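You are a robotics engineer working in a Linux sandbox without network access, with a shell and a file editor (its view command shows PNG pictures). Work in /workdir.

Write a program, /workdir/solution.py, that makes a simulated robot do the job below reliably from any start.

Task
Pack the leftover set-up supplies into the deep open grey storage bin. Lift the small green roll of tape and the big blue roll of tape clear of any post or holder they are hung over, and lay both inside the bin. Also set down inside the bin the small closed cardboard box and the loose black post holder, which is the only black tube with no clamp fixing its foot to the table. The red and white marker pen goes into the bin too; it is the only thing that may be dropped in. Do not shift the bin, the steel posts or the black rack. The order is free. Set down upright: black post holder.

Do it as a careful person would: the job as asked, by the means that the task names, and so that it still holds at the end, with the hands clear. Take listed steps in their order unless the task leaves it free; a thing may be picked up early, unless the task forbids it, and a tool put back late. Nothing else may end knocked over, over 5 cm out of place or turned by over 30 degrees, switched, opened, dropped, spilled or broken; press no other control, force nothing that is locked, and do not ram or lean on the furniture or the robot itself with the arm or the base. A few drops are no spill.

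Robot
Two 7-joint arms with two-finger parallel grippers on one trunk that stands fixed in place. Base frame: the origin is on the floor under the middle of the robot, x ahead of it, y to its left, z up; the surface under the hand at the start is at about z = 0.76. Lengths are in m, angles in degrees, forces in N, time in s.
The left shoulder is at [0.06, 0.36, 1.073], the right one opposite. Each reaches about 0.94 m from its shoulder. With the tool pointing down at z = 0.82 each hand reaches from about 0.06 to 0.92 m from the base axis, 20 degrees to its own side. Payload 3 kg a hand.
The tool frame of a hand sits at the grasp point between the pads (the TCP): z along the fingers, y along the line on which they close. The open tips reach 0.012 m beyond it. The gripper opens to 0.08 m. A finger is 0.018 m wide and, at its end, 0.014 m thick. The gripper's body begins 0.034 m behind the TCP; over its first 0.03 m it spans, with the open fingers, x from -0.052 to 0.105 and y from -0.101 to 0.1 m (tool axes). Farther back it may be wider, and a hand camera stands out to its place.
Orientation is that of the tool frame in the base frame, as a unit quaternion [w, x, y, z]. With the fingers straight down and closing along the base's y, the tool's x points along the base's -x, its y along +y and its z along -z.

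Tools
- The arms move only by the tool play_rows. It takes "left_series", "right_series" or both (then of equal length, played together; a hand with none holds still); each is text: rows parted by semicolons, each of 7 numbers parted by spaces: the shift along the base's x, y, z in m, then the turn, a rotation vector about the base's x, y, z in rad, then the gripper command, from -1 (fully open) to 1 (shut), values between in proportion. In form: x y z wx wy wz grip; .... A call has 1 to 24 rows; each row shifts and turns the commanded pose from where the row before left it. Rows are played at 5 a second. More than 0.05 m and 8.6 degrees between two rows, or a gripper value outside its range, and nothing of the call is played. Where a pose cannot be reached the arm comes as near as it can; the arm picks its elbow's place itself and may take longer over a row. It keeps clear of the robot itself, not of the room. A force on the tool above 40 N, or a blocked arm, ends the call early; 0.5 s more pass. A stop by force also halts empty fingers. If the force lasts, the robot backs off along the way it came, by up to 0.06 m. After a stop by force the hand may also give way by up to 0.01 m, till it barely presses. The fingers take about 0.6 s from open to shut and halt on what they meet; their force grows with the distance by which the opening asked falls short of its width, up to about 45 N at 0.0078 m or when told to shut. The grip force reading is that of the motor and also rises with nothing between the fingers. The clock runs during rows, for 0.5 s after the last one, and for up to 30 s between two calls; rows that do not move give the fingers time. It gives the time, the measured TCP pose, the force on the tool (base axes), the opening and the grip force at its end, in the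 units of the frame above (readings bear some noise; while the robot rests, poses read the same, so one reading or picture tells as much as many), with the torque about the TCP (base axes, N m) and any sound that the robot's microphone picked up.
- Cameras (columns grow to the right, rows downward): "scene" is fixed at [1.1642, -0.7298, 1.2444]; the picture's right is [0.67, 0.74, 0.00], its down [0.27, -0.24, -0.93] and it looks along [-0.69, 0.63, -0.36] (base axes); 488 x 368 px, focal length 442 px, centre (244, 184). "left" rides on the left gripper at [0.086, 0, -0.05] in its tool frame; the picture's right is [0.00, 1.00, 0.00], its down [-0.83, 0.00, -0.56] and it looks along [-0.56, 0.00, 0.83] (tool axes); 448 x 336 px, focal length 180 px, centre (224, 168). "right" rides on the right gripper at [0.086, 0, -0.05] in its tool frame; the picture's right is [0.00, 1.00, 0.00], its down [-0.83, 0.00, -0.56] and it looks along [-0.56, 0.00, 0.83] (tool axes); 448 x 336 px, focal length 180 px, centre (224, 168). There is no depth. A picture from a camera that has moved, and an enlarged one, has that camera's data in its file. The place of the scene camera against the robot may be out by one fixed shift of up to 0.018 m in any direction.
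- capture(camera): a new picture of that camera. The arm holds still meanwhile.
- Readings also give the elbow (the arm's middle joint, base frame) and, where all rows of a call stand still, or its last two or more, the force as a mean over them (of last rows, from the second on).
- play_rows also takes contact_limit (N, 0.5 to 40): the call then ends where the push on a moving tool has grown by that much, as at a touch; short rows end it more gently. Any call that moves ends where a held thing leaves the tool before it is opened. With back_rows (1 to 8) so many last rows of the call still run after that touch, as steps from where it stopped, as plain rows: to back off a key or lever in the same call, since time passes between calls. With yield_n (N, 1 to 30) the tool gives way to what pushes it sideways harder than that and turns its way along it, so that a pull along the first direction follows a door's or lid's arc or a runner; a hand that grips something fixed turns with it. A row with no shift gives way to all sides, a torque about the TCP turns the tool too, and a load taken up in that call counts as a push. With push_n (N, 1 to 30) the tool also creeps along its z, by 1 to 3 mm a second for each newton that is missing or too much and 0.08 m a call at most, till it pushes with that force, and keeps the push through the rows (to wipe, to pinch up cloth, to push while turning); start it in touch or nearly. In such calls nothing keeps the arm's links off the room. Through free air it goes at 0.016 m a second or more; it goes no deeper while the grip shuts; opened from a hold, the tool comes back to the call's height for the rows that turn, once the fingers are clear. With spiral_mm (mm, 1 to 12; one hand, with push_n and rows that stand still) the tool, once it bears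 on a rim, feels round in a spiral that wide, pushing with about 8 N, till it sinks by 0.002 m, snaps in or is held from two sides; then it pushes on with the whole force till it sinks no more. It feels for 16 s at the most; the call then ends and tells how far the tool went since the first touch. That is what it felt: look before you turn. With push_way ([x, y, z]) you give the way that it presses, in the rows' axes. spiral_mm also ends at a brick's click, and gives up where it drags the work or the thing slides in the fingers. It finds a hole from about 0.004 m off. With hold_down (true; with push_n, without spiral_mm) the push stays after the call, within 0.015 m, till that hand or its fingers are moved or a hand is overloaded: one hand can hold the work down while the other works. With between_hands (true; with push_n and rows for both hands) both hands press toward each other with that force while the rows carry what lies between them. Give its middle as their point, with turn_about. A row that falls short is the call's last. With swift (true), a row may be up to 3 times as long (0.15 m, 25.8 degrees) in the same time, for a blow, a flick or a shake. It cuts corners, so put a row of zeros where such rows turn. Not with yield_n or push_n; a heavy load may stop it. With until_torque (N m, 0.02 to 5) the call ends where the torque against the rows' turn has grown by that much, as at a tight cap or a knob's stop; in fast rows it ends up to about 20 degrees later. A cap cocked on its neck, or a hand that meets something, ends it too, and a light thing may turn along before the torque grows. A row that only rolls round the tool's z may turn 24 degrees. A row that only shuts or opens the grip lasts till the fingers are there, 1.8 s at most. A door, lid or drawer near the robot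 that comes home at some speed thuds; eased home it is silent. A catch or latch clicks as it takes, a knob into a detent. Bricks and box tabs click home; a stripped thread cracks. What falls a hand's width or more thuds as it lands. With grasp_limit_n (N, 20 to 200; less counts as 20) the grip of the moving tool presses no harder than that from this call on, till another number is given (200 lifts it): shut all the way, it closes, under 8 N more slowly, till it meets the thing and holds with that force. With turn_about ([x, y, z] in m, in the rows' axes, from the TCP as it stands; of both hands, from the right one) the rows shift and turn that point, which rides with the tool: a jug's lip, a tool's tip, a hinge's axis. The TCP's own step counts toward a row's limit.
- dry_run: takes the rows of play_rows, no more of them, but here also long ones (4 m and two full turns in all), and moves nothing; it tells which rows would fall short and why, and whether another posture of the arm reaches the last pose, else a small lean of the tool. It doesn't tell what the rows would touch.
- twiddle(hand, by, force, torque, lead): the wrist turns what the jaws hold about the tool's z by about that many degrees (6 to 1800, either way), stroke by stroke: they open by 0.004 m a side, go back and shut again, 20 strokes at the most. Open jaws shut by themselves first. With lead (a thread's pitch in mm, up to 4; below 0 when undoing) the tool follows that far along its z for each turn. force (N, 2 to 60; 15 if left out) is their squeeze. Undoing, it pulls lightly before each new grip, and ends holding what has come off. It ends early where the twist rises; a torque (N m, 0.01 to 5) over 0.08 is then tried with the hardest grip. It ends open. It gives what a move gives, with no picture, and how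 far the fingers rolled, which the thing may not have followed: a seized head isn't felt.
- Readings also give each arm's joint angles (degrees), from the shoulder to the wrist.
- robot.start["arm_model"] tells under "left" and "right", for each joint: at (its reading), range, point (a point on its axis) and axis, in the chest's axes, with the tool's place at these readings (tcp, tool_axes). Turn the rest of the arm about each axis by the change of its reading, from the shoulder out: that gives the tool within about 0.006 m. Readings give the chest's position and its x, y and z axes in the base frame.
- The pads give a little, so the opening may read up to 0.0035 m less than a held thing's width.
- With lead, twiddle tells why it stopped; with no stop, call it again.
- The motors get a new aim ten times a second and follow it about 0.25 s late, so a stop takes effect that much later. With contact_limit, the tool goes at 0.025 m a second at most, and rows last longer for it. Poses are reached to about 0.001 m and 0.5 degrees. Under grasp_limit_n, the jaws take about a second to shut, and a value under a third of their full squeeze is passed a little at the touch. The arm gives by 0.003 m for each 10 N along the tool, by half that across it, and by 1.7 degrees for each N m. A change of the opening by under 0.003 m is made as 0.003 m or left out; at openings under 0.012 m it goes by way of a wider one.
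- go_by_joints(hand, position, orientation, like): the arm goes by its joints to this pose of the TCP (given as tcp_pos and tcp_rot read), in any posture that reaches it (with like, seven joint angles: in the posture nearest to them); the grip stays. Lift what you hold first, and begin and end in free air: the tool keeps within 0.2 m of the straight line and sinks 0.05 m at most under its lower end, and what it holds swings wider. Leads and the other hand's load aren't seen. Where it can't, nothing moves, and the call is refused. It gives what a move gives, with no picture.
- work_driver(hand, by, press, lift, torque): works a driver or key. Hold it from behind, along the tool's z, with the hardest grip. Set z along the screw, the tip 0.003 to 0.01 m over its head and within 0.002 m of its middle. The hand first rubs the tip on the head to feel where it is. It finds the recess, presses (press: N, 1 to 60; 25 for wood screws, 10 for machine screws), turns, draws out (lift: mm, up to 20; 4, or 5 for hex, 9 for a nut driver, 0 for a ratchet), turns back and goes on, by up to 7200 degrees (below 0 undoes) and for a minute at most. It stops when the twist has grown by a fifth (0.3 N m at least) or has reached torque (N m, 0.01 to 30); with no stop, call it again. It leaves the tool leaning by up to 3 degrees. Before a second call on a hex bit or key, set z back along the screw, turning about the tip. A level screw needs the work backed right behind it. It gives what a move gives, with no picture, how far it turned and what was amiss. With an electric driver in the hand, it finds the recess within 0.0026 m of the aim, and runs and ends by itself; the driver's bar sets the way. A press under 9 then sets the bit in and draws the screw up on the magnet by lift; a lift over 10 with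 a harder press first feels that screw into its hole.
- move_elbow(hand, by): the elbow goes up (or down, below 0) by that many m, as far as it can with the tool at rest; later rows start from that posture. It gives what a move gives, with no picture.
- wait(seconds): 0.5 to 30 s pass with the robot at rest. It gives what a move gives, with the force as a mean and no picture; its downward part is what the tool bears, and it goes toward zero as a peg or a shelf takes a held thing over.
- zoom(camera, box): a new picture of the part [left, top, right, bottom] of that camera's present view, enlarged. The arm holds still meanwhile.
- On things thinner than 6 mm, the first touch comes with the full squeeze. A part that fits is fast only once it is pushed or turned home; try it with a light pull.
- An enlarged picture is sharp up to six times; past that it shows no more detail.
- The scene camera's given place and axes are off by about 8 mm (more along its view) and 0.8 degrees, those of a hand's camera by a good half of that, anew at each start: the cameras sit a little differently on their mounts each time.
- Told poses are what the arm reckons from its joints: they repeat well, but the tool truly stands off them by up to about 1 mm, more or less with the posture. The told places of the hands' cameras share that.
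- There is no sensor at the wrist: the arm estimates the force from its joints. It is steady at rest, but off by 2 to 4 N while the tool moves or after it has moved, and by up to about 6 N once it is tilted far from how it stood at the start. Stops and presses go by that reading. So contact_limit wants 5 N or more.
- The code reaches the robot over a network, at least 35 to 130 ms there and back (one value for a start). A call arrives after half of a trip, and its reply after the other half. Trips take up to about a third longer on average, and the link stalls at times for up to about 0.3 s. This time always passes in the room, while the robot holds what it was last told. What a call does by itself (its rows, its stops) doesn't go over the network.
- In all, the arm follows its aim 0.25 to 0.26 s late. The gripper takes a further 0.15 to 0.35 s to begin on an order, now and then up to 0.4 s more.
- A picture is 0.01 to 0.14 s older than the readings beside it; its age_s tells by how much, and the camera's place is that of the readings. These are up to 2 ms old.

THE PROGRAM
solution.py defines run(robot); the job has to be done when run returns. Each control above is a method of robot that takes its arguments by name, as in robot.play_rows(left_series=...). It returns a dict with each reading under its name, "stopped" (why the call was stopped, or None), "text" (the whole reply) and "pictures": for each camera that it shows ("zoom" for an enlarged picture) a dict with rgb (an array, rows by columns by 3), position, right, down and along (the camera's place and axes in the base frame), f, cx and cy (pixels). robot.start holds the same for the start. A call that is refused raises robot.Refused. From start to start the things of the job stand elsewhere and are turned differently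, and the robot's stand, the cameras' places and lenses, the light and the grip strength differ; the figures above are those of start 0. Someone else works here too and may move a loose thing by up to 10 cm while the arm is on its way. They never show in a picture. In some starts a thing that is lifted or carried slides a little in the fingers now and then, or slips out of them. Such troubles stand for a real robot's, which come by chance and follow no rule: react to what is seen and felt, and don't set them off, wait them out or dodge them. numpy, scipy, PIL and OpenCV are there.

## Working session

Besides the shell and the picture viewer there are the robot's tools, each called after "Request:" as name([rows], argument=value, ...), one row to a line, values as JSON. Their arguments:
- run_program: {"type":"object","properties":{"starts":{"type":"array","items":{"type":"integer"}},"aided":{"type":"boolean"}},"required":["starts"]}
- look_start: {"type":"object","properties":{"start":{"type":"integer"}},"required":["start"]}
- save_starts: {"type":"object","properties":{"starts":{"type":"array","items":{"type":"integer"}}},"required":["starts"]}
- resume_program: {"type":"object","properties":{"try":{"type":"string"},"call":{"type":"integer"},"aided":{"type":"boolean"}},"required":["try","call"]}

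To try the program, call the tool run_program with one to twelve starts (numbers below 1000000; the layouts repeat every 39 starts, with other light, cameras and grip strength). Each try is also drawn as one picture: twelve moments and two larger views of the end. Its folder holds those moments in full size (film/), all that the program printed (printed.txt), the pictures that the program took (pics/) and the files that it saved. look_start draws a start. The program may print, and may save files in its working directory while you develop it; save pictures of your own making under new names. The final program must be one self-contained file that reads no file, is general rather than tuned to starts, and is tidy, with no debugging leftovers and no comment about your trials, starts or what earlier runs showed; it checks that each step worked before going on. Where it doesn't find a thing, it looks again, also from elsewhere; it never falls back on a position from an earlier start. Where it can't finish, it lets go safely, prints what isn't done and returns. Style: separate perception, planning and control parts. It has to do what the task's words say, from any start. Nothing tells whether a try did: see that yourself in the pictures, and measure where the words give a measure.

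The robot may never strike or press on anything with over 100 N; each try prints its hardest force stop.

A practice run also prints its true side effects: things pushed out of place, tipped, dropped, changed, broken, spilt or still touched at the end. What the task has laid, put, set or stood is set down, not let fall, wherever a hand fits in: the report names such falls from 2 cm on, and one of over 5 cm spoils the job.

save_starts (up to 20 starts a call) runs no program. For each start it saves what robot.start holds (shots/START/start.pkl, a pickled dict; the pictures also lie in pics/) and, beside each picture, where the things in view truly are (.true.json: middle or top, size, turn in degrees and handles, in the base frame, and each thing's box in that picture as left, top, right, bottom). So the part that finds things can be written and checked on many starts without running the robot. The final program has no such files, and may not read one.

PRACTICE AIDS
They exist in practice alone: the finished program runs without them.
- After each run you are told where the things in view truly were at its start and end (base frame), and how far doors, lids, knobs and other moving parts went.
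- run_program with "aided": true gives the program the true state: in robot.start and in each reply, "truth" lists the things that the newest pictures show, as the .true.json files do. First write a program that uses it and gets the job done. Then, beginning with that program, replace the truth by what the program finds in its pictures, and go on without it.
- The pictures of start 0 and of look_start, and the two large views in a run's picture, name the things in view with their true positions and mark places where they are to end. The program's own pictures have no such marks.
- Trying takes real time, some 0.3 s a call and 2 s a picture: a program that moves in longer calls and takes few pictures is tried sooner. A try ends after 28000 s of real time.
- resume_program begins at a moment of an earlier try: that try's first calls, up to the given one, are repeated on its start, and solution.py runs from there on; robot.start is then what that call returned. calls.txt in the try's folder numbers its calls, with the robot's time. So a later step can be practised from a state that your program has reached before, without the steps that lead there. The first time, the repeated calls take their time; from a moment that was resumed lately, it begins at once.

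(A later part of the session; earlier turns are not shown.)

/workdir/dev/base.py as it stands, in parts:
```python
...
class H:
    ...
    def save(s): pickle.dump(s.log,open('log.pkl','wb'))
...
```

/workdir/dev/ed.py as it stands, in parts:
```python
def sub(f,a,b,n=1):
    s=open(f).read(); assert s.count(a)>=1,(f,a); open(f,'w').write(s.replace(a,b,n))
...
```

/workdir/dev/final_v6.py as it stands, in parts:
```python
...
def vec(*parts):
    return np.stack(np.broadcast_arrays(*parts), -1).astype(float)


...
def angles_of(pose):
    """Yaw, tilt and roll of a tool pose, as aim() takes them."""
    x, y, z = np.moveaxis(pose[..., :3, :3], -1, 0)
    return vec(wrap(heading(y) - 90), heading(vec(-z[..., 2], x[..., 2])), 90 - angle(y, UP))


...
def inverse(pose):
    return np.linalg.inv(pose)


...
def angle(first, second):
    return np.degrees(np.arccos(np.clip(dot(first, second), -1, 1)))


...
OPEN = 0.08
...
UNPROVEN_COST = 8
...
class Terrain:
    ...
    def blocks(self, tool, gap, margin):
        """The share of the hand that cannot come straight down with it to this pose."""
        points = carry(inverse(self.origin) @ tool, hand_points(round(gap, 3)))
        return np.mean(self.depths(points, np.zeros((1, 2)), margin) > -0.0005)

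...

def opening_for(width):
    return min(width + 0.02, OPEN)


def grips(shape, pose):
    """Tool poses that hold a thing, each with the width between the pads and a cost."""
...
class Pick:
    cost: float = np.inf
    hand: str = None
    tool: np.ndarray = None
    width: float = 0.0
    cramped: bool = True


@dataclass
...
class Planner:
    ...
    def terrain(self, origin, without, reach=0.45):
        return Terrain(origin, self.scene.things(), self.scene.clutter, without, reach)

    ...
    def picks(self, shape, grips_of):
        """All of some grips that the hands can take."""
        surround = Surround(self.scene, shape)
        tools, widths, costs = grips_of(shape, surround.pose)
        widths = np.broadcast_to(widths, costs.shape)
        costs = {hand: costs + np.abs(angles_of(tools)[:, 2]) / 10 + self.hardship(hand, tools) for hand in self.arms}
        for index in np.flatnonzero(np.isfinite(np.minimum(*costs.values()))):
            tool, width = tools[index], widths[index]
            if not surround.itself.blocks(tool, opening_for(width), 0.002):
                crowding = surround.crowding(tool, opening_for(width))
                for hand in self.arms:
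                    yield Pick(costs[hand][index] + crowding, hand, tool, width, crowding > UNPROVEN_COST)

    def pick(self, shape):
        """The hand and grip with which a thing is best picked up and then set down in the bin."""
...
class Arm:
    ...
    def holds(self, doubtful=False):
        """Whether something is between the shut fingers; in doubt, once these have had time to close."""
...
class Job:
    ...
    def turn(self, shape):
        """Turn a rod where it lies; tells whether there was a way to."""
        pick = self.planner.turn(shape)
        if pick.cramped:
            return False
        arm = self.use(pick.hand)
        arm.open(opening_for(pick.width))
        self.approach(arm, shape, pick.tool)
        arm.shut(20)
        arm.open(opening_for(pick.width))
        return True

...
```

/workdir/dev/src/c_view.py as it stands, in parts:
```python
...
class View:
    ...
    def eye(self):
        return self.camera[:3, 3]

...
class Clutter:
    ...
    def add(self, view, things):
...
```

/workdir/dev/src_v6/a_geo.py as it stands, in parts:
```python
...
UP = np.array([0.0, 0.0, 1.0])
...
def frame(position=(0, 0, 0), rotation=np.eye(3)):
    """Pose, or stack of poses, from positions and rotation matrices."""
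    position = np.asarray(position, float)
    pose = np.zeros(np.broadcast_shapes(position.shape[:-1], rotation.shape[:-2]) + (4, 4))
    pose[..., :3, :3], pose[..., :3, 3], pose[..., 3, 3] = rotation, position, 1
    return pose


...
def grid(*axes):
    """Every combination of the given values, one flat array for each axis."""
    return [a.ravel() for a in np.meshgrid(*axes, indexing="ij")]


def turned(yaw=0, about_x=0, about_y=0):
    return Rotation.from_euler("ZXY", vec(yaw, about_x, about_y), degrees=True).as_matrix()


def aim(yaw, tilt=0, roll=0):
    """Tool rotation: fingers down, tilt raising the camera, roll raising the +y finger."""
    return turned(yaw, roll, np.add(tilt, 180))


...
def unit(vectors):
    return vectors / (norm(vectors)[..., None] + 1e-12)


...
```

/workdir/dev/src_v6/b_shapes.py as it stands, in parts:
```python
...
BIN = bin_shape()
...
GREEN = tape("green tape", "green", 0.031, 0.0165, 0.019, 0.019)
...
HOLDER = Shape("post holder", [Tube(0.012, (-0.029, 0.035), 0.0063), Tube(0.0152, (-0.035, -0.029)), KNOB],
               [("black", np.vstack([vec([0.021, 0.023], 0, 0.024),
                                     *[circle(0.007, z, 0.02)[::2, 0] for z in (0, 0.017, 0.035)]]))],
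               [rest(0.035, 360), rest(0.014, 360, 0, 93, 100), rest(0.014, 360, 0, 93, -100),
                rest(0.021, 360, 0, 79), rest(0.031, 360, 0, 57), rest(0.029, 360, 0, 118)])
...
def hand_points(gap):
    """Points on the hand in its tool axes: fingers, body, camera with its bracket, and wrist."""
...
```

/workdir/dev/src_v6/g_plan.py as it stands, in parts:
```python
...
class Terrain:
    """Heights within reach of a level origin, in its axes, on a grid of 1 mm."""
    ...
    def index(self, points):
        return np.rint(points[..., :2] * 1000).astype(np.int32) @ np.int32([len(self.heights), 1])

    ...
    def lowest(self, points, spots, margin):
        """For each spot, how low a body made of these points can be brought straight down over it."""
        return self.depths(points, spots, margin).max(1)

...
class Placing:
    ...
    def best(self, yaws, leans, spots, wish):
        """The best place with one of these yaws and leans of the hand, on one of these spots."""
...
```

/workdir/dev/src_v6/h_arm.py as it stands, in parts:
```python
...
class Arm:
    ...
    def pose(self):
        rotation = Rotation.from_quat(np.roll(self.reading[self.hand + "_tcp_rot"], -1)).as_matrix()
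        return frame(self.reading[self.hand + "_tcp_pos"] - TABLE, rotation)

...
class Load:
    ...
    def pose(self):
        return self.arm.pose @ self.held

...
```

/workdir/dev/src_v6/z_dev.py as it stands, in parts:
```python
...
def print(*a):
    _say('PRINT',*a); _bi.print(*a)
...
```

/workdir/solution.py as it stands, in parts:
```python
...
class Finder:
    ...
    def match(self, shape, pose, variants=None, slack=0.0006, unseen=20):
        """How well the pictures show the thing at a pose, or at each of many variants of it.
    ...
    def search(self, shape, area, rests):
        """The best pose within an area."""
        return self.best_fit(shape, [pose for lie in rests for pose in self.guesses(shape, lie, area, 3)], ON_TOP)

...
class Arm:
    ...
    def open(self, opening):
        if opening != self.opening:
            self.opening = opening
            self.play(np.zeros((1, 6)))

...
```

Request:
resume_program(try="043_start2050", call=73)

```text
start 2050: the program ran to its end; ended at 135 s after 1 calls; force stops 0; side effects: post is still touched; picture: runs/044_start2050/film.png
truly, at the start (base frame, m): masking tape middle [0.72, 0.133, 0.772], turned -90.0 degrees; parts bin top [0.643, -0.185, 0.764], turned 177.0 degrees; short screw box middle [0.639, -0.403, 0.785], turned -104.0 degrees; insulating tape middle [0.86, 0.335, 0.784], turned -90.0 degrees; tall post holder middle [0.715, 0.15, 0.795], turned -90.0 degrees; marker pen middle [0.742, 0.357, 0.769], turned 175.0 degrees; parts bin middle [0.643, -0.185, 0.822], turned 177.0 degrees; upper mirror knob middle [0.867, 0.118, 0.862], turned to 0.0 degrees (shut 0.0, open 120.0); lower mirror knob middle [0.891, 0.142, 0.828], turned to 0.0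 degrees (shut 0.0, open 120.0); short optical post middle [0.86, 0.29, 0.791], turned -90.0 degrees; long optical post middle [0.86, 0.329, 0.803], turned -90.0 degrees; post rack middle [0.86, 0.27, 0.773], turned -90.0 degrees
truly, at the end (base frame, m): masking tape middle [0.72, 0.133, 0.772], turned -90.0 degrees; parts bin top [0.643, -0.185, 0.764], turned 177.0 degrees; short screw box middle [0.639, -0.403, 0.785], turned -104.0 degrees; insulating tape middle [0.854, 0.333, 0.784], turned -90.0 degrees; tall post holder middle [0.715, 0.15, 0.795], turned -90.0 degrees; marker pen middle [0.742, 0.357, 0.769], turned 175.0 degrees; parts bin middle [0.643, -0.185, 0.822], turned 177.0 degrees; long optical post middle [0.858, 0.328, 0.834], turned -90.0 degrees; short optical post middle [0.857, 0.289, 0.791], turned -89.0 degrees; post rack middle [0.858, 0.269, 0.773], turned -89.0 degrees; freshly glued glass cube middle [0.94, 0.37, 0.775], turned -105.0 degrees; freshly glued mirror middle [0.95, 0.3, 0.768], turned -80.0 degrees; medium optical post middle [0.95, 0.22, 0.79], turned -90.0 degrees; wiping sponge middle [0.96, 0.485, 0.776]; upper mirror knob middle [0.867, 0.118, 0.862], turned to 0.0 degrees (shut 0.0, open 120.0); lid middle [0.87, 0.56, 0.81], turned -90.0 degrees
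truly, parts that move: upper mirror knob turns from 0 (shut) to 120 (open) degrees: 0 at the start, 0 to 0 on the way, 0 at the end; lower mirror knob turns from 0 (shut) to 120 (open) degrees: 0 at the start, 0 to 0 on the way, 0 at the end; waveplate lever turns from 0 (shut) to 46 (open) degrees: -0 at the start, -0 to -0 on the way, -0 at the end; filter wheel turns from 0 (shut) to 270 (open) degrees: 0 at the start, 0 to 0 on the way, 0 at the end; beam shutter slides from 0 (shut) to 25 (open) mm: 0 at the start, 0 to 0 on the way, 0 at the end
left_tcp_pos: [0.8617, 0.3356, 0.8755]
left_tcp_rot: [0.231, 0.82, -0.482, 0.204]
left_force: [1.1, -1.4, -3.9]
left_ft_torque: [0.07, 0.07, -0.2]
left_finger_gap: 0.0116
left_gripper_force: 24.9
```

```bash
cd /workdir; cp dev/final_v6.py solution.py; ls runs/044_start2050/pics; python - <<'E'
import glob,re
for f in sorted(glob.glob('runs/0[23]*/log.txt')):
    L=open(f).read().split('\n')
    for i,l in enumerate(L):
        if 'STOP' in l and 'left the tool' in l:
            j=max(k for k in range(i) if 'PICK' in L[k]); s=max(k for k in range(i) if 'shut' in L[k])
            t=lambda x:int(re.match(r'\[ *\d+ +(\d+)s',x).group(1))
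            ph='rise' if not any('PLACE' in x for x in L[s:i]) else ('travel' if 'go_by' in l else 'descent')
            nxt=[x for x in L[i+1:i+40] if 'SEEK' in x or 'PLACE' in x or 'confirm' in x][:2]
            print(f[5:-8],L[j].split('PICK')[1][:12],ph,re.search(r'row \d+|$',l).group(),'|',' ; '.join(re.sub(r'\[[\d, ]+\] ','',x[17:]).strip()[:90] for x in nxt[-1:]))
E
```

```text
092_left.json
092_left.png
024_start126  post holder rise row 7 | confirm post holder 1.08 err [-5.7, 4.6, 0.0] yaw 82.8 tilt 0/0
025_start158  box right 1 rise row 12 | confirm box 1.17 err [0.2, 0.6, 0.0] yaw 0.6 tilt 0/0
025_start159  green tape  rise row 13 | confirm green tape 1.11 err [1.0, -1.5, -1.2]  tilt 20/21
025_start162  box right 1 rise row 16 | confirm box 1.21 err [-0.5, -0.1, 0.0] yaw 0.4 tilt 0/0
025_start166  blue tape r rise row 5 | confirm blue tape 0.21 err [8.5, 96.0, 0.5]  tilt 0/0
025_start166  box right 1 rise row 4 | confirm box 1.08 err [0.1, 0.8, 0.0] yaw 0.8 tilt 0/0
025_start166  marker pen  travel  | confirm marker pen 1.18 err [2.9, 0.6, -1.0] yaw -0.4 tilt 1/18
025_start168  box right 1 rise row 7 | confirm box 1.15 err [-1.3, 1.2, 0.0] yaw 0.5 tilt 0/0
025_start168  box right 1 rise row 3 | confirm box 1.18 err [-0.7, 0.4, 0.0] yaw 1.4 tilt 0/0
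025_start170  marker pen  rise row 4 | confirm marker pen 1.13 err [2.0, -0.5, -1.1] yaw -0.2 tilt 0/179
027_start177  blue tape l rise row 4 | confirm blue tape 0.07 err [4.2, 54.6, 0.5]  tilt 0/0
027_start178  post holder descent row 12 | confirm post holder 1.07 err [-0.2, 0.7, -1.1] yaw 179.9 tilt 89/93
027_start182  blue tape l rise row 6 | confirm blue tape 1.40 err [0.3, -0.1, 0.5]  tilt 0/0
027_start184  green tape  travel  | confirm bin 1.38 err [-0.6, -0.6, -0.5] yaw 0.3 tilt 0/0
027_start184  blue tape l rise row 16 | confirm blue tape 1.47 err [-0.8, -0.1, 0.5]  tilt 0/0
027_start184  blue tape l travel  | confirm blue tape 1.39 err [-0.7, -0.4, 0.5]  tilt 0/0
027_start184  box right 2 rise row 15 | confirm box 1.06 err [1.3, -0.7, 0.0] yaw -0.0 tilt 0/0
027_start185  marker pen  travel  | confirm marker pen 1.21 err [2.0, -1.7, -0.3] yaw -0.3 tilt 1/0
027_start186  marker pen  travel  | confirm marker pen 1.15 err [0.2, -1.6, -0.8] yaw 0.4 tilt 1/18
028_start190  blue tape r rise row 7 | confirm blue tape 1.40 err [0.3, 0.3, 0.5]  tilt 0/0
028_start192  green tape  rise  | confirm green tape 0.89 err [0.2, -0.5, 0.5]  tilt 0/0
028_start192  post holder travel  | confirm post holder 1.00 err [-0.3, -0.2, 0.5] yaw -95.5 tilt 88/92
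028_start196  post holder descent row 2 | confirm post holder 1.04 err [0.2, -0.7, 1.1] yaw -95.0 tilt 88/92
028_start207  blue tape r rise row 6 | confirm blue tape 1.38 err [1.1, -1.7, 0.5]  tilt 0/0
028_start207  blue tape r rise row 5 | confirm blue tape 1.38 err [0.9, -1.5, 0.5]  tilt 0/0
033_start259  blue tape r rise row 11 | confirm blue tape 1.39 err [-0.9, 1.8, 0.5]  tilt 0/0
033_start259  blue tape l rise row 5 | confirm blue tape 1.39 err [-0.8, 1.3, 0.5]  tilt 0/0
033_start259  blue tape l rise row 4 | confirm blue tape 1.41 err [-1.1, 1.2, 0.5]  tilt 0/0
033_start266  blue tape l rise row 7 | confirm blue tape 1.42 err [-0.1, -1.2, 0.5]  tilt 0/0
```

```bash
cd /workdir; cat dev/src/b_shapes.py | sed -n 60,192p; python - <<'E'
from PIL import Image
import glob,pickle,numpy as np
W=Image.new('RGB',(448*4,336))
for i,(d) in enumerate(['027_start178','028_start192','028_start196']):
    L=pickle.load(open(f'runs/{d}/log.pkl','rb'))
    e=[e for e in L['events'] if e['kind']=='confirm' and e['shape']=='post holder' and abs(e['found'][2,2])<0.5][-1]
    e=[x for x in L['events'] if x['kind']=='pick' and x['shape']=='post holder' and abs(x['poses']['post holder'][2,2])<0.5][0]
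    B=np.linalg.inv(e['poses']['bin'])
    print(d,{k:((B@p)[:3,3].round(3).tolist(),(B@p)[:3,2].round(2).tolist(),(B@p)[:3,0].round(2).tolist()) for k,p in e['poses'].items() if k in('post holder','green tape')})
    k=L['events'].index(e); c=[x for x in L['events'][:k] if x['views'] and x['shape']=='post holder'][-1]
    W.paste(Image.fromarray(L['views'][c['views'][1]]['rgb']),(448*i,0))
fs=sorted(glob.glob('runs/043_start2043/pics/*_[lr]*.png')); print([f[-14:] for f in fs[28:42]])
W.paste(Image.open(fs[34]),(448*3,0))
W.save('dev/v/m.png')
E
```

```text
        if norm(eye[:2]) > self.radius:
            grazing = np.arctan2(eye[1], eye[0]) + np.array([-1, 1]) * np.arccos(self.radius / norm(eye[:2]))
            edges += [polyline(*vec(self.radius * np.cos(a), self.radius * np.sin(a), self.ends), step=0.004)
                      for a in grazing]
        return move_edges(self.pose, np.vstack(edges))


@dataclass(eq=False)
class Shape:
    """A rigid thing. paint: points of it that show a colour; rests: its poses on a level top,
    each with the yaw after which it looks the same; lines: its edges, if not those of its parts;
    bevel: how far inside its sides its edges show."""
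    name: str
    parts: list
    paint: list = field(default_factory=list)
    rests: list = field(default_factory=list)
    lines: np.ndarray = None
    bevel: float = 0.0

    def contains(self, points, grow=0.0):
        return np.any([part.contains(points, grow) for part in self.parts], 0)

    @cached_property
    def corners(self):
        return np.vstack([part.corners() for part in self.parts])

    @cached_property
    def skin(self):
        """Points about 2 mm apart all over the surface."""
        points = []
        for part in self.parts:
            low, high = part.corners().min(0), part.corners().max(0)
            box = vec(*grid(*[np.linspace(a, b, int((b - a) / 0.002) + 2) for a, b in zip(low, high)]))
            points += [box[part.contains(box, 3e-4) & ~part.contains(box, -0.0015)], part.corners()]
        return np.vstack(points)

    @cached_property
    def probes(self):
        """Fewer points, dense only along the edges."""
        return np.vstack([self.skin[::11], self.corners, *[part.edges(UP)[:, 0] for part in self.parts]])

    def level(self, pose, lying=False):
        """The smallest turn that brings the thing from this pose to the attitude in which it is packed,
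        or else onto its side."""
        axes = pose[:3, :3].T
        if lying or self is MARKER:
            top = unit(UP - axes[2] * axes[2, 2])
        else:
            top = axes[np.argmax(np.abs(axes[:, 2]))] if self is BOX else axes[2]
            top = top if self is HOLDER or top[2] > 0 else -top
        return Rotation.from_rotvec(unit(np.cross(top, UP)) * np.arccos(min(top[2], 1))).as_matrix()

    def hides(self, points, eye):
        """Which of these points it covers from an eye, both given in its own axes."""
        steps = np.r_[np.arange(0.001, 0.04, 0.001), np.arange(0.04, 0.2, 0.002)]
        return self.contains(points[:, None] + unit(eye - points)[:, None] * steps[:, None], -2e-4).any(1)

    def edges(self, pose, eye):
        """The edges that show from an eye, in the thing's own axes."""
        eye = (eye - pose[:3, 3]) @ pose[:3, :3]
        edges = np.vstack([part.edges(eye) for part in self.parts]) if self.lines is None else self.lines
        edges = edges[np.abs(dot(edges[:, 1], unit(eye - edges[:, 0]))) < 0.95]
        edges = edges[~self.hides(edges[:, 0], eye)]
        edges[:, 0, :2] *= 1 - self.bevel / self.corners[:, :2].max(0)
        return edges


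def rest(height, period, about_x=0, about_y=0, spin=0):
    return frame((0, 0, height), turned(0, about_x, about_y) @ turned(spin)), period


def tape(name, colour, radius, bore, core, width):
    face = circle((radius + core) / 2, 0, step=0.012)[:, 0]
    return Shape(name, [Tube(radius, (-width / 2, width / 2), bore, [core])],
                 [(colour, face + UP * width / 2)], [rest(width / 2, 0)])


def bin_shape():
    """The origin is under the middle; x runs across it, and y from the low front wall to the back."""
    half, long, high, sill = 0.075, 0.1175, 0.125, 0.069
    parts = [Block((-0.069, 0.069), (-0.11, 0.11), (0, BIN_FLOOR)),
             Block((-half, half), (0.112, long), (0, high)), Block((-half, half), (-long, -0.112), (0, sill))]
    lines = [polyline((-half, -long, high), (-half, long, high), (half, long, high), (half, -long, high)),
             *[polyline((x, -0.112, high), (x, 0.11, high)) for x in (-0.072, 0.072)],
             polyline((-0.062, -long, sill), (0.062, -long, sill))]
    for x, y, z in ((0.069, 0.11, BIN_FLOOR), (0.072, 0.1135, 0)):
        lines.append(polyline((-x, -y, z), (-x, y, z), (x, y, z), (x, -y, z), (-x, -y, z), step=0.01))
    for side in (-1, 1):
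        parts += [Block(sorted((side * 0.0712, side * half)), (-long, long), (0.04, high)),
                  Block(sorted((side * 0.0695, side * 0.0725)), (-0.113, 0.113), (0, 0.04)),
                  Block(sorted((side * 0.063, side * half)), (-long, -0.112), (sill, high))]
        for end in (-1, 1):
            lines.append(polyline((side * 0.072, end * 0.1135, 0), (side * half, end * long, high), step=0.01))
    floor = vec(*grid([-0.055, 0, 0.055], np.linspace(-0.095, 0.095, 5), BIN_FLOOR))
    return Shape("bin", parts, [("solid", floor)], [rest(0, 360)], np.vstack(lines))


BIN_FLOOR = 0.004
BIN = bin_shape()
BLUE = tape("blue tape", "blue", 0.056, 0.038, 0.041, 0.025)
GREEN = tape("green tape", "green", 0.031, 0.0165, 0.019, 0.019)
GREEN.rests.append(rest(0.024, 360, about_x=20))
BOX = Shape("box", [Block((-0.0425, 0.0425), (-0.03, 0.03), (-0.025, 0.025))],
            [("card", vec(*grid([-0.034, 0, 0.034], [-0.022, 0, 0.022], [0.025])))],
            [rest(0.025, 180), rest(0.03, 180, about_x=90), rest(0.0425, 180, about_y=90)], bevel=0.0012)
KNOB = Tube(0.007, (0.018, 0.026), pose=frame((0, 0, 0.024), turned(about_y=90)))
HOLDER = Shape("post holder", [Tube(0.012, (-0.029, 0.035), 0.0063), Tube(0.0152, (-0.035, -0.029)), KNOB],
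               [("black", np.vstack([vec([0.021, 0.023], 0, 0.024),
                                     *[circle(0.007, z, 0.02)[::2, 0] for z in (0, 0.017, 0.035)]]))],
               [rest(0.035, 360), rest(0.014, 360, 0, 93, 100), rest(0.014, 360, 0, 93, -100),
                rest(0.021, 360, 0, 79), rest(0.031, 360, 0, 57), rest(0.029, 360, 0, 118)])
MARKER = Shape("marker pen",
               [Tube(0.0083, (-0.0675, -0.06)), Tube(0.0083, (-0.06, 0.02)), Tube(0.0088, (0.02, 0.0675))],
               [("red", vec(0, 0, np.r_[-0.064, np.linspace(0.028, 0.062, 5)])),
                ("white", vec(0, 0, np.linspace(-0.052, 0.012, 6)))],
               [rest(0.0088, 360, about_y=90)])
POST = Shape("post", [Tube(0.007, (0, 0.088))])


def prism(first, second):
    """Points on the solid between two sets of 2 x 2 corners: dense on its edges, sparse on its faces."""
    corners = np.array([first, second], float).reshape(2, 2, 2, 3)
    last = np.array([int(norm(np.diff(corners, axis=axis)).max() / 0.004) + 1 for axis in range(3)])
    index = np.indices(last + 1).reshape(3, -1).T
    ends = (index == 0) | (index == last)
    keep = (ends.sum(1) >= 2) | (ends.any(1) & (ends | (index % 2 == 0) & (index.sum(1, keepdims=True) % 4 < 2)).all(1))
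    return vec(*[ndimage.map_coordinates(corners[..., k], (index[keep] / last).T, order=1) for k in range(3)])


def slab(x, y, z):
    return vec(*grid(x, y, z))


027_start178 {'green tape': ([-0.006, 0.034, 0.013], [0.02, -0.02, 1.0], [0.66, 0.75, 0.01]), 'post holder': ([0.01, -0.059, 0.018], [1.0, 0.09, -0.02], [-0.09, 0.96, -0.26])}Traceback (most recent call last):
  File "<stdin>", line 10, in <module>
ValueError: The truth value of an array with more than one element is ambiguous. Use a.any() or a.all()
```

View /workdir/dev/v/m.png

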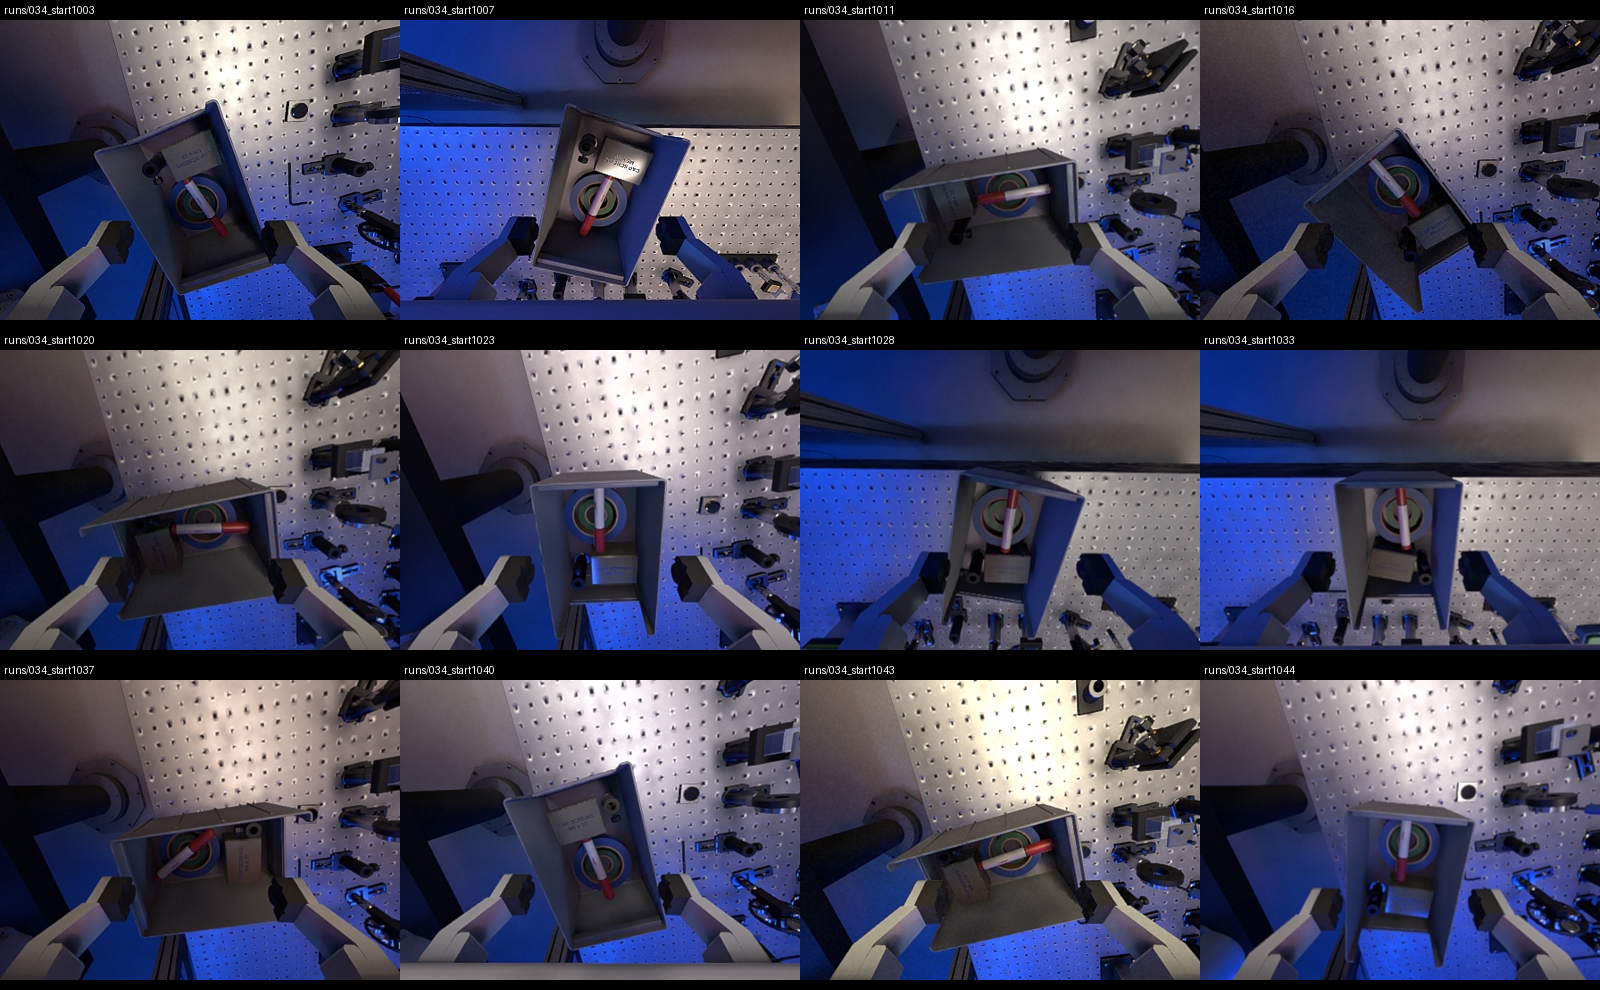

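```bash
cd /workdir; python - <<'E'
from PIL import Image
import glob,pickle,numpy as np
W=Image.new('RGB',(300*4,240))
crop=lambda im:im.crop((74,20,374,260))
for i,(d) in enumerate(['027_start178','028_start192','028_start196']):
    L=pickle.load(open(f'runs/{d}/log.pkl','rb')); ev=L['events']
    k=[k for k,x in enumerate(ev) if x['kind']=='pick' and x['shape']=='post holder' and abs(x['poses']['post holder'][2,2])<0.5][0]; e=ev[k]
    B=np.linalg.inv(e['poses']['bin'])
    print(d,{k:((B@p)[:3,3].round(3).tolist(),(B@p)[:3,2].round(2).tolist(),(B@p)[:3,0].round(2).tolist()) for k,p in e['poses'].items() if k in('post holder','green tape')})
    c=[x for x in ev[:k] if x['views'] and x['shape']=='post holder'][-1]
    W.paste(crop(Image.fromarray(L['views'][c['views'][1]]['rgb'])),(300*i,0))
fs=sorted(glob.glob('runs/043_start2043/pics/*_[lr]*.png'))
W.paste(crop(Image.open(fs[34])),(900,0))
W.point(lambda v:int(255*(v/255)**0.6)).save('dev/v/m.png')
E
cat dev/lib.py | head -40; cat dev/buildx.sh; cat dev/ed.py
```

```text
027_start178 {'green tape': ([-0.006, 0.034, 0.013], [0.02, -0.02, 1.0], [0.66, 0.75, 0.01]), 'post holder': ([0.01, -0.059, 0.018], [1.0, 0.09, -0.02], [-0.09, 0.96, -0.26])}
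028_start192 {'green tape': ([-0.178, 0.197, 0.01], [0.0, 0.0, 1.0], [-0.02, 1.0, 0.0]), 'post holder': ([-0.006, -0.079, 0.018], [-0.99, -0.16, -0.04], [-0.14, 0.96, -0.26])}
028_start196 {'green tape': ([0.011, 0.039, 0.014], [-0.01, -0.03, 1.0], [0.47, -0.88, -0.02]), 'post holder': ([-0.03, -0.053, 0.019], [-1.0, 0.09, -0.03], [0.09, 0.95, -0.29])}
import sys,pickle,glob,time,os
sys.path.insert(0,'/workdir/dev')
for f in sorted(glob.glob('/workdir/dev/src/[a-i]_*.py')): exec(compile(open(f).read(),f,'exec'))
from mont import mont
def survey(d,cal=True):
    L,T=pickle.load(open(d+'/log.pkl','rb')); V={h:[View(p,t,g) for hh,p,g,t in L if hh==h] for h in SIDE}
    if cal:
        cf=d+'/cal.pkl'
        if not os.path.exists(cf): pickle.dump({h:calibrate(V[h]) for h in V},open(cf,'wb'))
        c=pickle.load(open(cf,'rb'))
        for h in V:
            for v in V[h]: v.mount(c[h])
    return V,T
SURV=[d for d in sorted(glob.glob('/workdir/runs/01[13]_*')) if os.path.exists(d+'/log.pkl')]
NAMES={'parts bin':BIN,'masking tape':BLUE,'insulating tape':GREEN,'short screw box':BOX,'tall post holder':HOLDER,'marker pen':MARKER}
def tpose(n,t):
    c=np.array(t['centre'])-TABLE; y=t['yaw']; s=NAMES[n]
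    if s is BIN: return frame((*c[:2],0),turned(y))
    if s is HOLDER: return frame(c-turned(y+90)@[0.0055,0,0],turned(y+90))
    if s is MARKER: return frame(c,turned(y,0,90))
    if s is GREEN: return frame(c,turned(0,-t['tilt']))
    return frame(c,turned(y))
AREA=(CELLS[...,0]>0.38)&(CELLS[...,0]<0.92)&(abs(CELLS[...,1])<0.68)
def perr(s,p,tp):
    d=(p-tp)[:3,3]*1000; ax=2 if s in(MARKER,GREEN,BLUE) else 0
    a=wrap(heading(p[:3,ax])-heading(tp[:3,ax]),180 if s is BOX else 360) if s not in(GREEN,BLUE) else np.degrees(np.arccos(min(1,abs(p[:3,2]@tp[:3,2]))))
    return np.r_[d,a]
def draw(v,items,sc=1.0,gam=0.7):
    im=cv2.resize((255*(v.rgb/255)**gam).astype(np.uint8),None,fx=sc,fy=sc,interpolation=cv2.INTER_CUBIC)
    for k,(s,p) in enumerate(items):
        for u in v.project(carry(p,s.edges(p,v.eye)[:,0])):
            if abs(u).max()<3000: cv2.circle(im,tuple(np.int32((u+.5)*sc)),0 if sc<1.3 else 1,[(255,255,0),(255,0,255),(0,255,0),(255,0,0),(0,255,255),(255,128,0)][k%6],-1)
    return im

def hmap(H,x0=0.3,x1=1.0,y0=-0.75,y1=0.75,top=0.2):
    i0,j0=cell_of(np.array([x0,y0])); i1,j1=cell_of(np.array([x1,y1]))
    im=cv2.applyColorMap(np.uint8(np.clip(H[i0:i1,j0:j1]/top,0,1)*255),cv2.COLORMAP_TURBO)[...,::-1].copy(); im[H[i0:i1,j0:j1]==0]=0
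    return im[::-1,::-1].copy()
SH={s.name:s for s in (*NAMES.values(),POST)}
class Run:
#!/bin/sh
# buildx.sh "DROPS=...;ONLY=..."
cd /workdir/dev
cat src/[a-i]_*.py src/z_dev.py z_drop.py > ../solution.py; echo "$1" >> ../solution.py
python -c "import runpy; runpy.run_path(\"../solution.py\")" && wc -l ../solution.py
def sub(f,a,b,n=1):
    s=open(f).read(); assert s.count(a)>=1,(f,a); open(f,'w').write(s.replace(a,b,n))
def between(f,a,b,new):
    s=open(f).read(); i=s.index(a); j=s.index(b,i); open(f,'w').write(s[:i]+new+s[j:])
A='src/a_geo.py'; B='src/b_shapes.py'; C='src/c_view.py'; D='src/d_find.py'; E='src/e_scene.py'; F='src/f_kin.py'; G='src/g_plan.py'; H='src/h_arm.py'; I='src/i_job.py'; Z='src/z_dev.py'
```

View /workdir/dev/v/m.png

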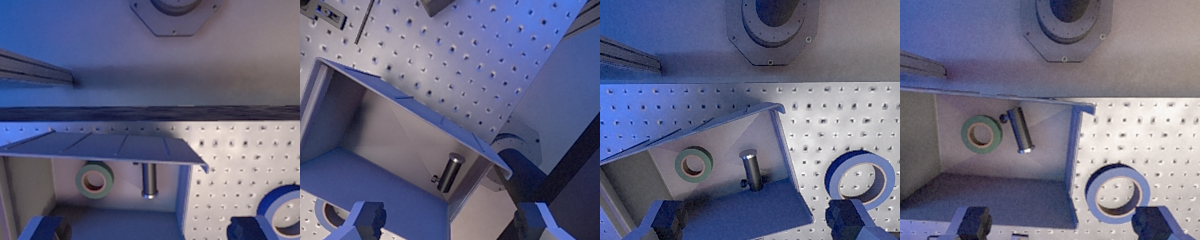

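```bash
cd /workdir/dev; cat z_drop.py; sed -n '/^def aim/,/^def angles_of/p;/^def turned/,/^def /p' src/a_geo.py | head -40; cat > q20.py <<'E'
from lib import *
def hp(u,v,head,spin=100):
    return frame((u,v,0.018),turned(head)@turned(0,0,93)@turned(spin))
def search(pose,green=(0,0.036),gap=0.044,margin=0.002):
    T=Terrain(np.eye(4),[(BIN,np.eye(4))]+([(GREEN,frame((*green,0.0135)))] if green else []))
    me=Terrain(np.eye(4),[(HOLDER,pose)])
    axis=unit(pose[:3,2]*(1,1,0)); best=[]
    H=hand_points(gap)
    for yaw,tilt,roll in zip(*grid(np.add.outer([0,180],[-12,-6,0,6,12]).ravel(),[20,24,28,32,36,40],np.arange(-32,33,4))):
        R=aim(yaw,tilt,roll)
        if abs(R[:,1]@axis)>0.45: continue
        pts=H@R.T; pts=pts[pts[:,2]<0.14]
        corner=min((R@[x,0,0.012] for x in(-0.008,0.008)),key=lambda p:p[2])
        along=np.arange(-0.033,0.0331,0.003)
        pad=pose[:3,3]+along[:,None]*pose[:3,2]
        side=np.cross(UP,axis); down=unit(R[:,2]-axis*(R[:,2]@axis))
        for s in (-0.004,-0.002,0,0.002,0.004,0.006,0.008):
            tcp=pad-s*down-corner
            ok=(T.lowest(pts,tcp[:,:2],margin)+0.0005<=tcp[:,2])&(me.lowest(pts,tcp[:,:2],0.001)<=tcp[:,2])
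            if ok.any(): best.append((s,ok.sum(),yaw,tilt,roll,along[ok].round(3).tolist()[::max(1,ok.sum()-1)],tcp[ok][0].round(3).tolist())); break
    best.sort(key=lambda b:(b[0],-b[1])); return best
if __name__=='__main__':
  for n,p,g in (('178',hp(0.01,-0.059,5,100),(-0.006,0.034)),('192',hp(-0.006,-0.079,189,-100),(0,0.036)),('196',hp(-0.03,-0.053,175,-100),(0.011,0.039)),('2043',hp(0.016,-0.022,-15,100),(0.008,0.04))):
    t=time.time(); b=search(p,g); print(n,p[:3,0].round(2),len(b),'%.0fs'%(time.time()-t))
    for x in b[:3]: print('   ',*x)
E
python q20.py
```

```text
# ---- forced drops (dev) ----
import zlib as _zl
_PLAN=[]; _ACT=[None]
def _new(o,l,arm,s,p):
    _ACT[0]=l
    while _PLAN and SUPPLIES.index(_PLAN[0][0])<SUPPLIES.index(s): _PLAN.pop(0)
_wrap(Load,'__init__',_new)
_play=Arm.play; _hop=Arm.hop
def _due(arm,phase):
    return _PLAN and _ACT[0] is not None and _ACT[0].arm is arm and arm.opening==0 and _PLAN[0][:2]==(_ACT[0].shape,phase)
def _drop(arm,steps,frac):
    k=int(frac*len(steps)); gap=arm.gap
    if k: _play(arm,steps[:k])
    _say('FORCED DROP',_PLAN[0][0].name,_PLAN[0][1],'at',_r(_ACT[0].pose[:3,3],3),'bin',_r((inverse(_JOB[0].scene.poses[BIN])@_ACT[0].pose)[:2,3],3)); _PLAN.pop(0)
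    arm.opening=min(gap+0.012,OPEN); _play(arm,np.r_[steps[k:k+1],np.zeros((2,6))]); _play(arm,np.array([[0,0,max(0,min(.05,.15-arm.pose[2,3])),0,0,0]])); arm.opening=0; _play(arm,np.zeros((4,6)))
    arm.reading=dict(arm.reading,stopped='forced: the held thing left the tool'); return False
def _p(arm,steps,**o):
    dz=steps[:,2].sum()
    for phase,ok in (('lift',dz>.06 and o),('rise',dz>.035 and not o),('down',dz<-.05 and o)):
        if ok and _due(arm,phase): return _drop(arm,steps,_PLAN[0][2])
    return _play(arm,steps,**o)
def _h(arm,goal,joints):
    if _due(arm,'travel'):
        d=norm((goal-arm.pose)[:2,3]); left=_PLAN[0][2]
        if d>left: return _drop(arm,arm.steps_to(goal,0.02),left/d)
        _PLAN[0]=(*_PLAN[0][:2],left-d)
    return _hop(arm,goal,joints)
Arm.play=_p; Arm.hop=_h
_run=run
def run(robot):
    rng=np.random.default_rng(_zl.crc32(robot.start['pictures']['scene']['rgb'].tobytes()))
    for shape,phases in DROPS:
        ph=phases[rng.integers(len(phases))]
        _PLAN.append((shape,ph,rng.uniform(.02,.15 if shape is BOX or shape is BLUE else .32) if ph=='travel' else rng.uniform(0,.8) if ph=='down' else rng.uniform(.1,1)))
    if ONLY:
        pack=Job.pack; Job.pack=lambda job,s:s in ONLY and pack(job,s)
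    _run(robot)
def turned(yaw=0, about_x=0, about_y=0):
    return Rotation.from_euler("ZXY", vec(yaw, about_x, about_y), degrees=True).as_matrix()


def aim(yaw, tilt=0, roll=0):
def aim(yaw, tilt=0, roll=0):
    """Tool rotation: fingers down, tilt raising the camera, roll raising the +y finger."""
    return turned(yaw, roll, np.add(tilt, 180))


def angles_of(pose):
178 [-0.08  0.98  0.17] 26 2s
    0.004 1 168 32 16 [0.033] [0.044, -0.051, 0.034]
    0.006 1 0 20 -12 [-0.033] [-0.026, -0.058, 0.039]
    0.006 1 0 20 -8 [-0.033] [-0.026, -0.059, 0.04]
192 [-0.16  0.97  0.17] 8 2s
    0.006 1 168 24 16 [-0.033] [0.029, -0.068, 0.039]
    0.008 3 168 28 12 [-0.033, -0.027] [0.028, -0.068, 0.041]
    0.008 2 168 20 16 [-0.033, -0.03] [0.03, -0.068, 0.041]
196 [0.08 0.98 0.17] 17 2s
    0.006 2 -6 20 -12 [-0.003, -0.0] [-0.03, -0.049, 0.038]
    0.006 2 0 20 -12 [-0.006, -0.003] [-0.027, -0.049, 0.038]
    0.006 2 0 20 -8 [-0.006, -0.003] [-0.027, -0.051, 0.038]
2043 [0.26 0.95 0.17] 1 2s
    0.008 1 168 24 4 [0.006] [0.024, -0.023, 0.04]
```

```bash
cd /workdir/dev
cat > e70.py <<'E'
from ed import *
sub(G,'''    width: float = 0.0
    cramped: bool = True
''','''    width: float = 0.0
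    opening: float = OPEN
    cramped: bool = True
''')
sub(G,'''            tool, width = tools[index], widths[index]
            if not surround.itself.blocks(tool, opening_for(width), 0.002):
                crowding = surround.crowding(tool, opening_for(width))
                for hand in self.arms:
                    yield Pick(costs[hand][index] + crowding, hand, tool, width, crowding > UNPROVEN_COST)
''','''            tool, width, opening = tools[index], widths[index], min(widths[index] + 0.02, OPEN)
            if not surround.itself.blocks(tool, opening, 0.002):
                crowding = surround.crowding(tool, opening)
                for hand in self.arms:
                    yield Pick(costs[hand][index] + crowding, hand, tool, width, opening, crowding > UNPROVEN_COST)
''')
sub(G,'''def opening_for(width):
    return min(width + 0.02, OPEN)


''','')
sub(I,'opening_for(pick.width)','pick.opening',9)
sub(G,'''@dataclass
class Pick:''','''def fishing_grips(pose, terrain, opening):
    """Grips on the holder where it lies across the bin's floor, the bin being the terrain's origin. Only a corner
    of each fingertip gets down to it, and the less that falls short of the tube's axis, the better it holds."""
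    pose, options = inverse(terrain.origin) @ pose, []
    itself, axis, play = Terrain(np.eye(4), [(HOLDER, pose)]), pose[:3, 2], opening / 2 - 0.016
    along, aside = grid(np.r_[-0.032, np.arange(-0.024, 0.033, 0.004)], np.linspace(-play, play, 5))
    radius, points = np.where(along < -0.029, 0.0152, 0.012), pose[:3, 3] + along[:, None] * axis
    for yaw, tilt, roll in zip(*grid(np.add.outer([0, 180], range(-16, 17, 4)), range(16, 35, 2), range(0, 29, 4))):
        rotation = aim(yaw, tilt, -roll if yaw < 90 else roll)
        skew, corner = abs(90 - angle(rotation[:, 1], axis)), rotation @ (-0.008, 0, 0.012)
        if skew < 35:
            hand = hand_points(opening) @ rotation.T - corner
            hand, spots = hand[hand[:, 2] < 0.125], (points + aside[:, None] * rotation[:, 1])[:, :2]
            height = np.maximum(terrain.lowest(hand, spots, 0.001), itself.lowest(hand, spots, 0.001))
            tips = vec(*spots.T, height)
            short = np.maximum((points - tips) @ unit(np.cross(rotation[:, 1], rotation[:, 0] * 0 + axis)) * 1, -1)
            short = np.abs(short) * (height > points[:, 2]) / radius
            cost = np.where(short < 0.7, 20 * short + skew / 8 + np.abs(aside) / 0.01, np.inf)
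            best = cost.argmin()
            width = 2 * radius[best] * np.sqrt(1 - min(short[best], 1) ** 2)
            options.append((terrain.origin @ frame(tips[best] - corner, rotation), width, cost[best], short[best]*radius[best], along[best], aside[best]))
    return options


@dataclass
class Pick:''')
E
python e70.py; cat > q21.py <<'E'
from lib import *
from q20 import hp
for n,p,g in (('178',hp(0.01,-0.059,5,100),(-0.006,0.034)),('192',hp(-0.006,-0.079,189,-100),(0,0.036)),('196',hp(-0.03,-0.053,175,-100),(0.011,0.039)),('2043',hp(0.016,-0.022,-15,100),(0.008,0.04))):
    T=Terrain(np.eye(4),[(BIN,np.eye(4)),(GREEN,frame((*g,0.0135)))])
    for op in (0.036,0.046,0.06):
        t=time.time(); o=sorted(fishing_grips(p,T,op),key=lambda x:x[2])[0]
        print(n,op,'%.0fs'%(time.time()-t),'cost %.1f short %.1f along %.0f aside %.0f'%(o[2],o[3]*1e3,o[4]*1e3,o[5]*1e3),o[0][:3,3].round(3),angles_of(o[0]).round())
E
python q21.py
```

```text
178 0.036 1s cost 0.7 short 0.0 along -32 aside 0 [-0.026 -0.059  0.032] [  0.  18. -12.]
178 0.046 1s cost 0.7 short 0.0 along -32 aside 0 [-0.026 -0.059  0.032] [  0.  18. -12.]
178 0.06 1s cost 0.7 short 0.0 along -32 aside 0 [-0.026 -0.059  0.032] [  0.  18. -12.]
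192 0.036 1s cost 0.9 short 0.0 along -32 aside 0 [ 0.029 -0.069  0.029] [-180.   18.   20.]
192 0.046 1s cost 0.9 short 0.0 along -32 aside 0 [ 0.029 -0.069  0.03 ] [-180.   18.   20.]
192 0.06 1s cost 2.4 short 0.0 along -32 aside -14 [ 0.029 -0.057  0.032] [-180.   18.   16.]
196 0.036 1s cost 0.3 short 0.0 along -8 aside -1 [-0.026 -0.052  0.03 ] [ -4.  16. -12.]
196 0.046 1s cost 0.6 short 0.0 along -8 aside -3 [-0.026 -0.054  0.03 ] [ -4.  16. -12.]
196 0.06 1s cost 0.7 short 0.0 along 8 aside 0 [-0.042 -0.049  0.03 ] [  0.  16. -12.]
2043 0.036 1s cost 7.7 short 4.3 along -32 aside 2 [-0.019 -0.012  0.038] [ 0. 16.  0.]
2043 0.046 1s cost 1.0 short 0.0 along 20 aside -7 [ 0.039 -0.019  0.031] [168.  28.   8.]
2043 0.06 1s cost 0.3 short 0.0 along 28 aside 0 [ 0.044 -0.026  0.03 ] [168.  32.  12.]
```

```bash
cd /workdir/dev; grep -n "def disc" -A5 src/*.py; cat > e71.py <<'E'
from ed import *
sub(G,"np.maximum(terrain.lowest(hand, spots, 0.001), itself.lowest(hand, spots, 0.001))","np.maximum(terrain.lowest(hand, spots, 0.002) - 0.001, itself.lowest(hand, spots, 0.002))")
E
python e71.py; python q21.py
```

```text
src/c_view.py:19:def disc(radius, cell=CELL):
src/c_view.py-20-    reach = np.arange(-round(radius / cell), round(radius / cell) + 1)
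src/c_view.py-21-    return np.uint8(np.hypot(reach[:, None], reach) < reach[-1] + 0.3)
src/c_view.py-22-
src/c_view.py-23-
src/c_view.py-24-def blur(image, sigma):
178 0.036 1s cost 4.0 short 2.8 along -32 aside 1 [-0.026 -0.058  0.036] [  4.  20. -12.]
178 0.046 1s cost 3.1 short 1.9 along -32 aside -3 [-0.025 -0.063  0.036] [  4.  20. -12.]
178 0.06 1s cost 3.6 short 2.6 along -32 aside 0 [-0.025 -0.059  0.036] [  4.  20. -12.]
192 0.036 1s cost 4.9 short 1.5 along -32 aside 0 [ 0.029 -0.072  0.035] [164.  22.  12.]
192 0.046 1s cost 6.5 short 3.9 along -32 aside -3 [ 0.028 -0.067  0.036] [-180.   22.   16.]
192 0.06 1s cost 4.4 short 0.0 along -32 aside -14 [ 0.032 -0.059  0.033] [164.  24.  12.]
196 0.036 1s cost 4.2 short 2.0 along -4 aside -2 [-0.029 -0.052  0.034] [  0.  22. -12.]
196 0.046 1s cost 3.0 short 0.9 along -4 aside -7 [-0.029 -0.057  0.034] [  0.  22. -12.]
196 0.06 1s cost 2.4 short 0.0 along 16 aside 7 [-0.047 -0.041  0.031] [  8.  34. -16.]
2043 0.036 1s cost 9.9 short 6.5 along -32 aside 0 [-0.017 -0.013  0.04 ] [-4. 24. -4.]
2043 0.046 1s cost 0.9 short 0.0 along 16 aside -7 [ 0.036 -0.019  0.031] [164.  24.   4.]
2043 0.06 1s cost 0.3 short 0.0 along 28 aside 0 [ 0.044 -0.026  0.029] [168.  32.  12.]
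```

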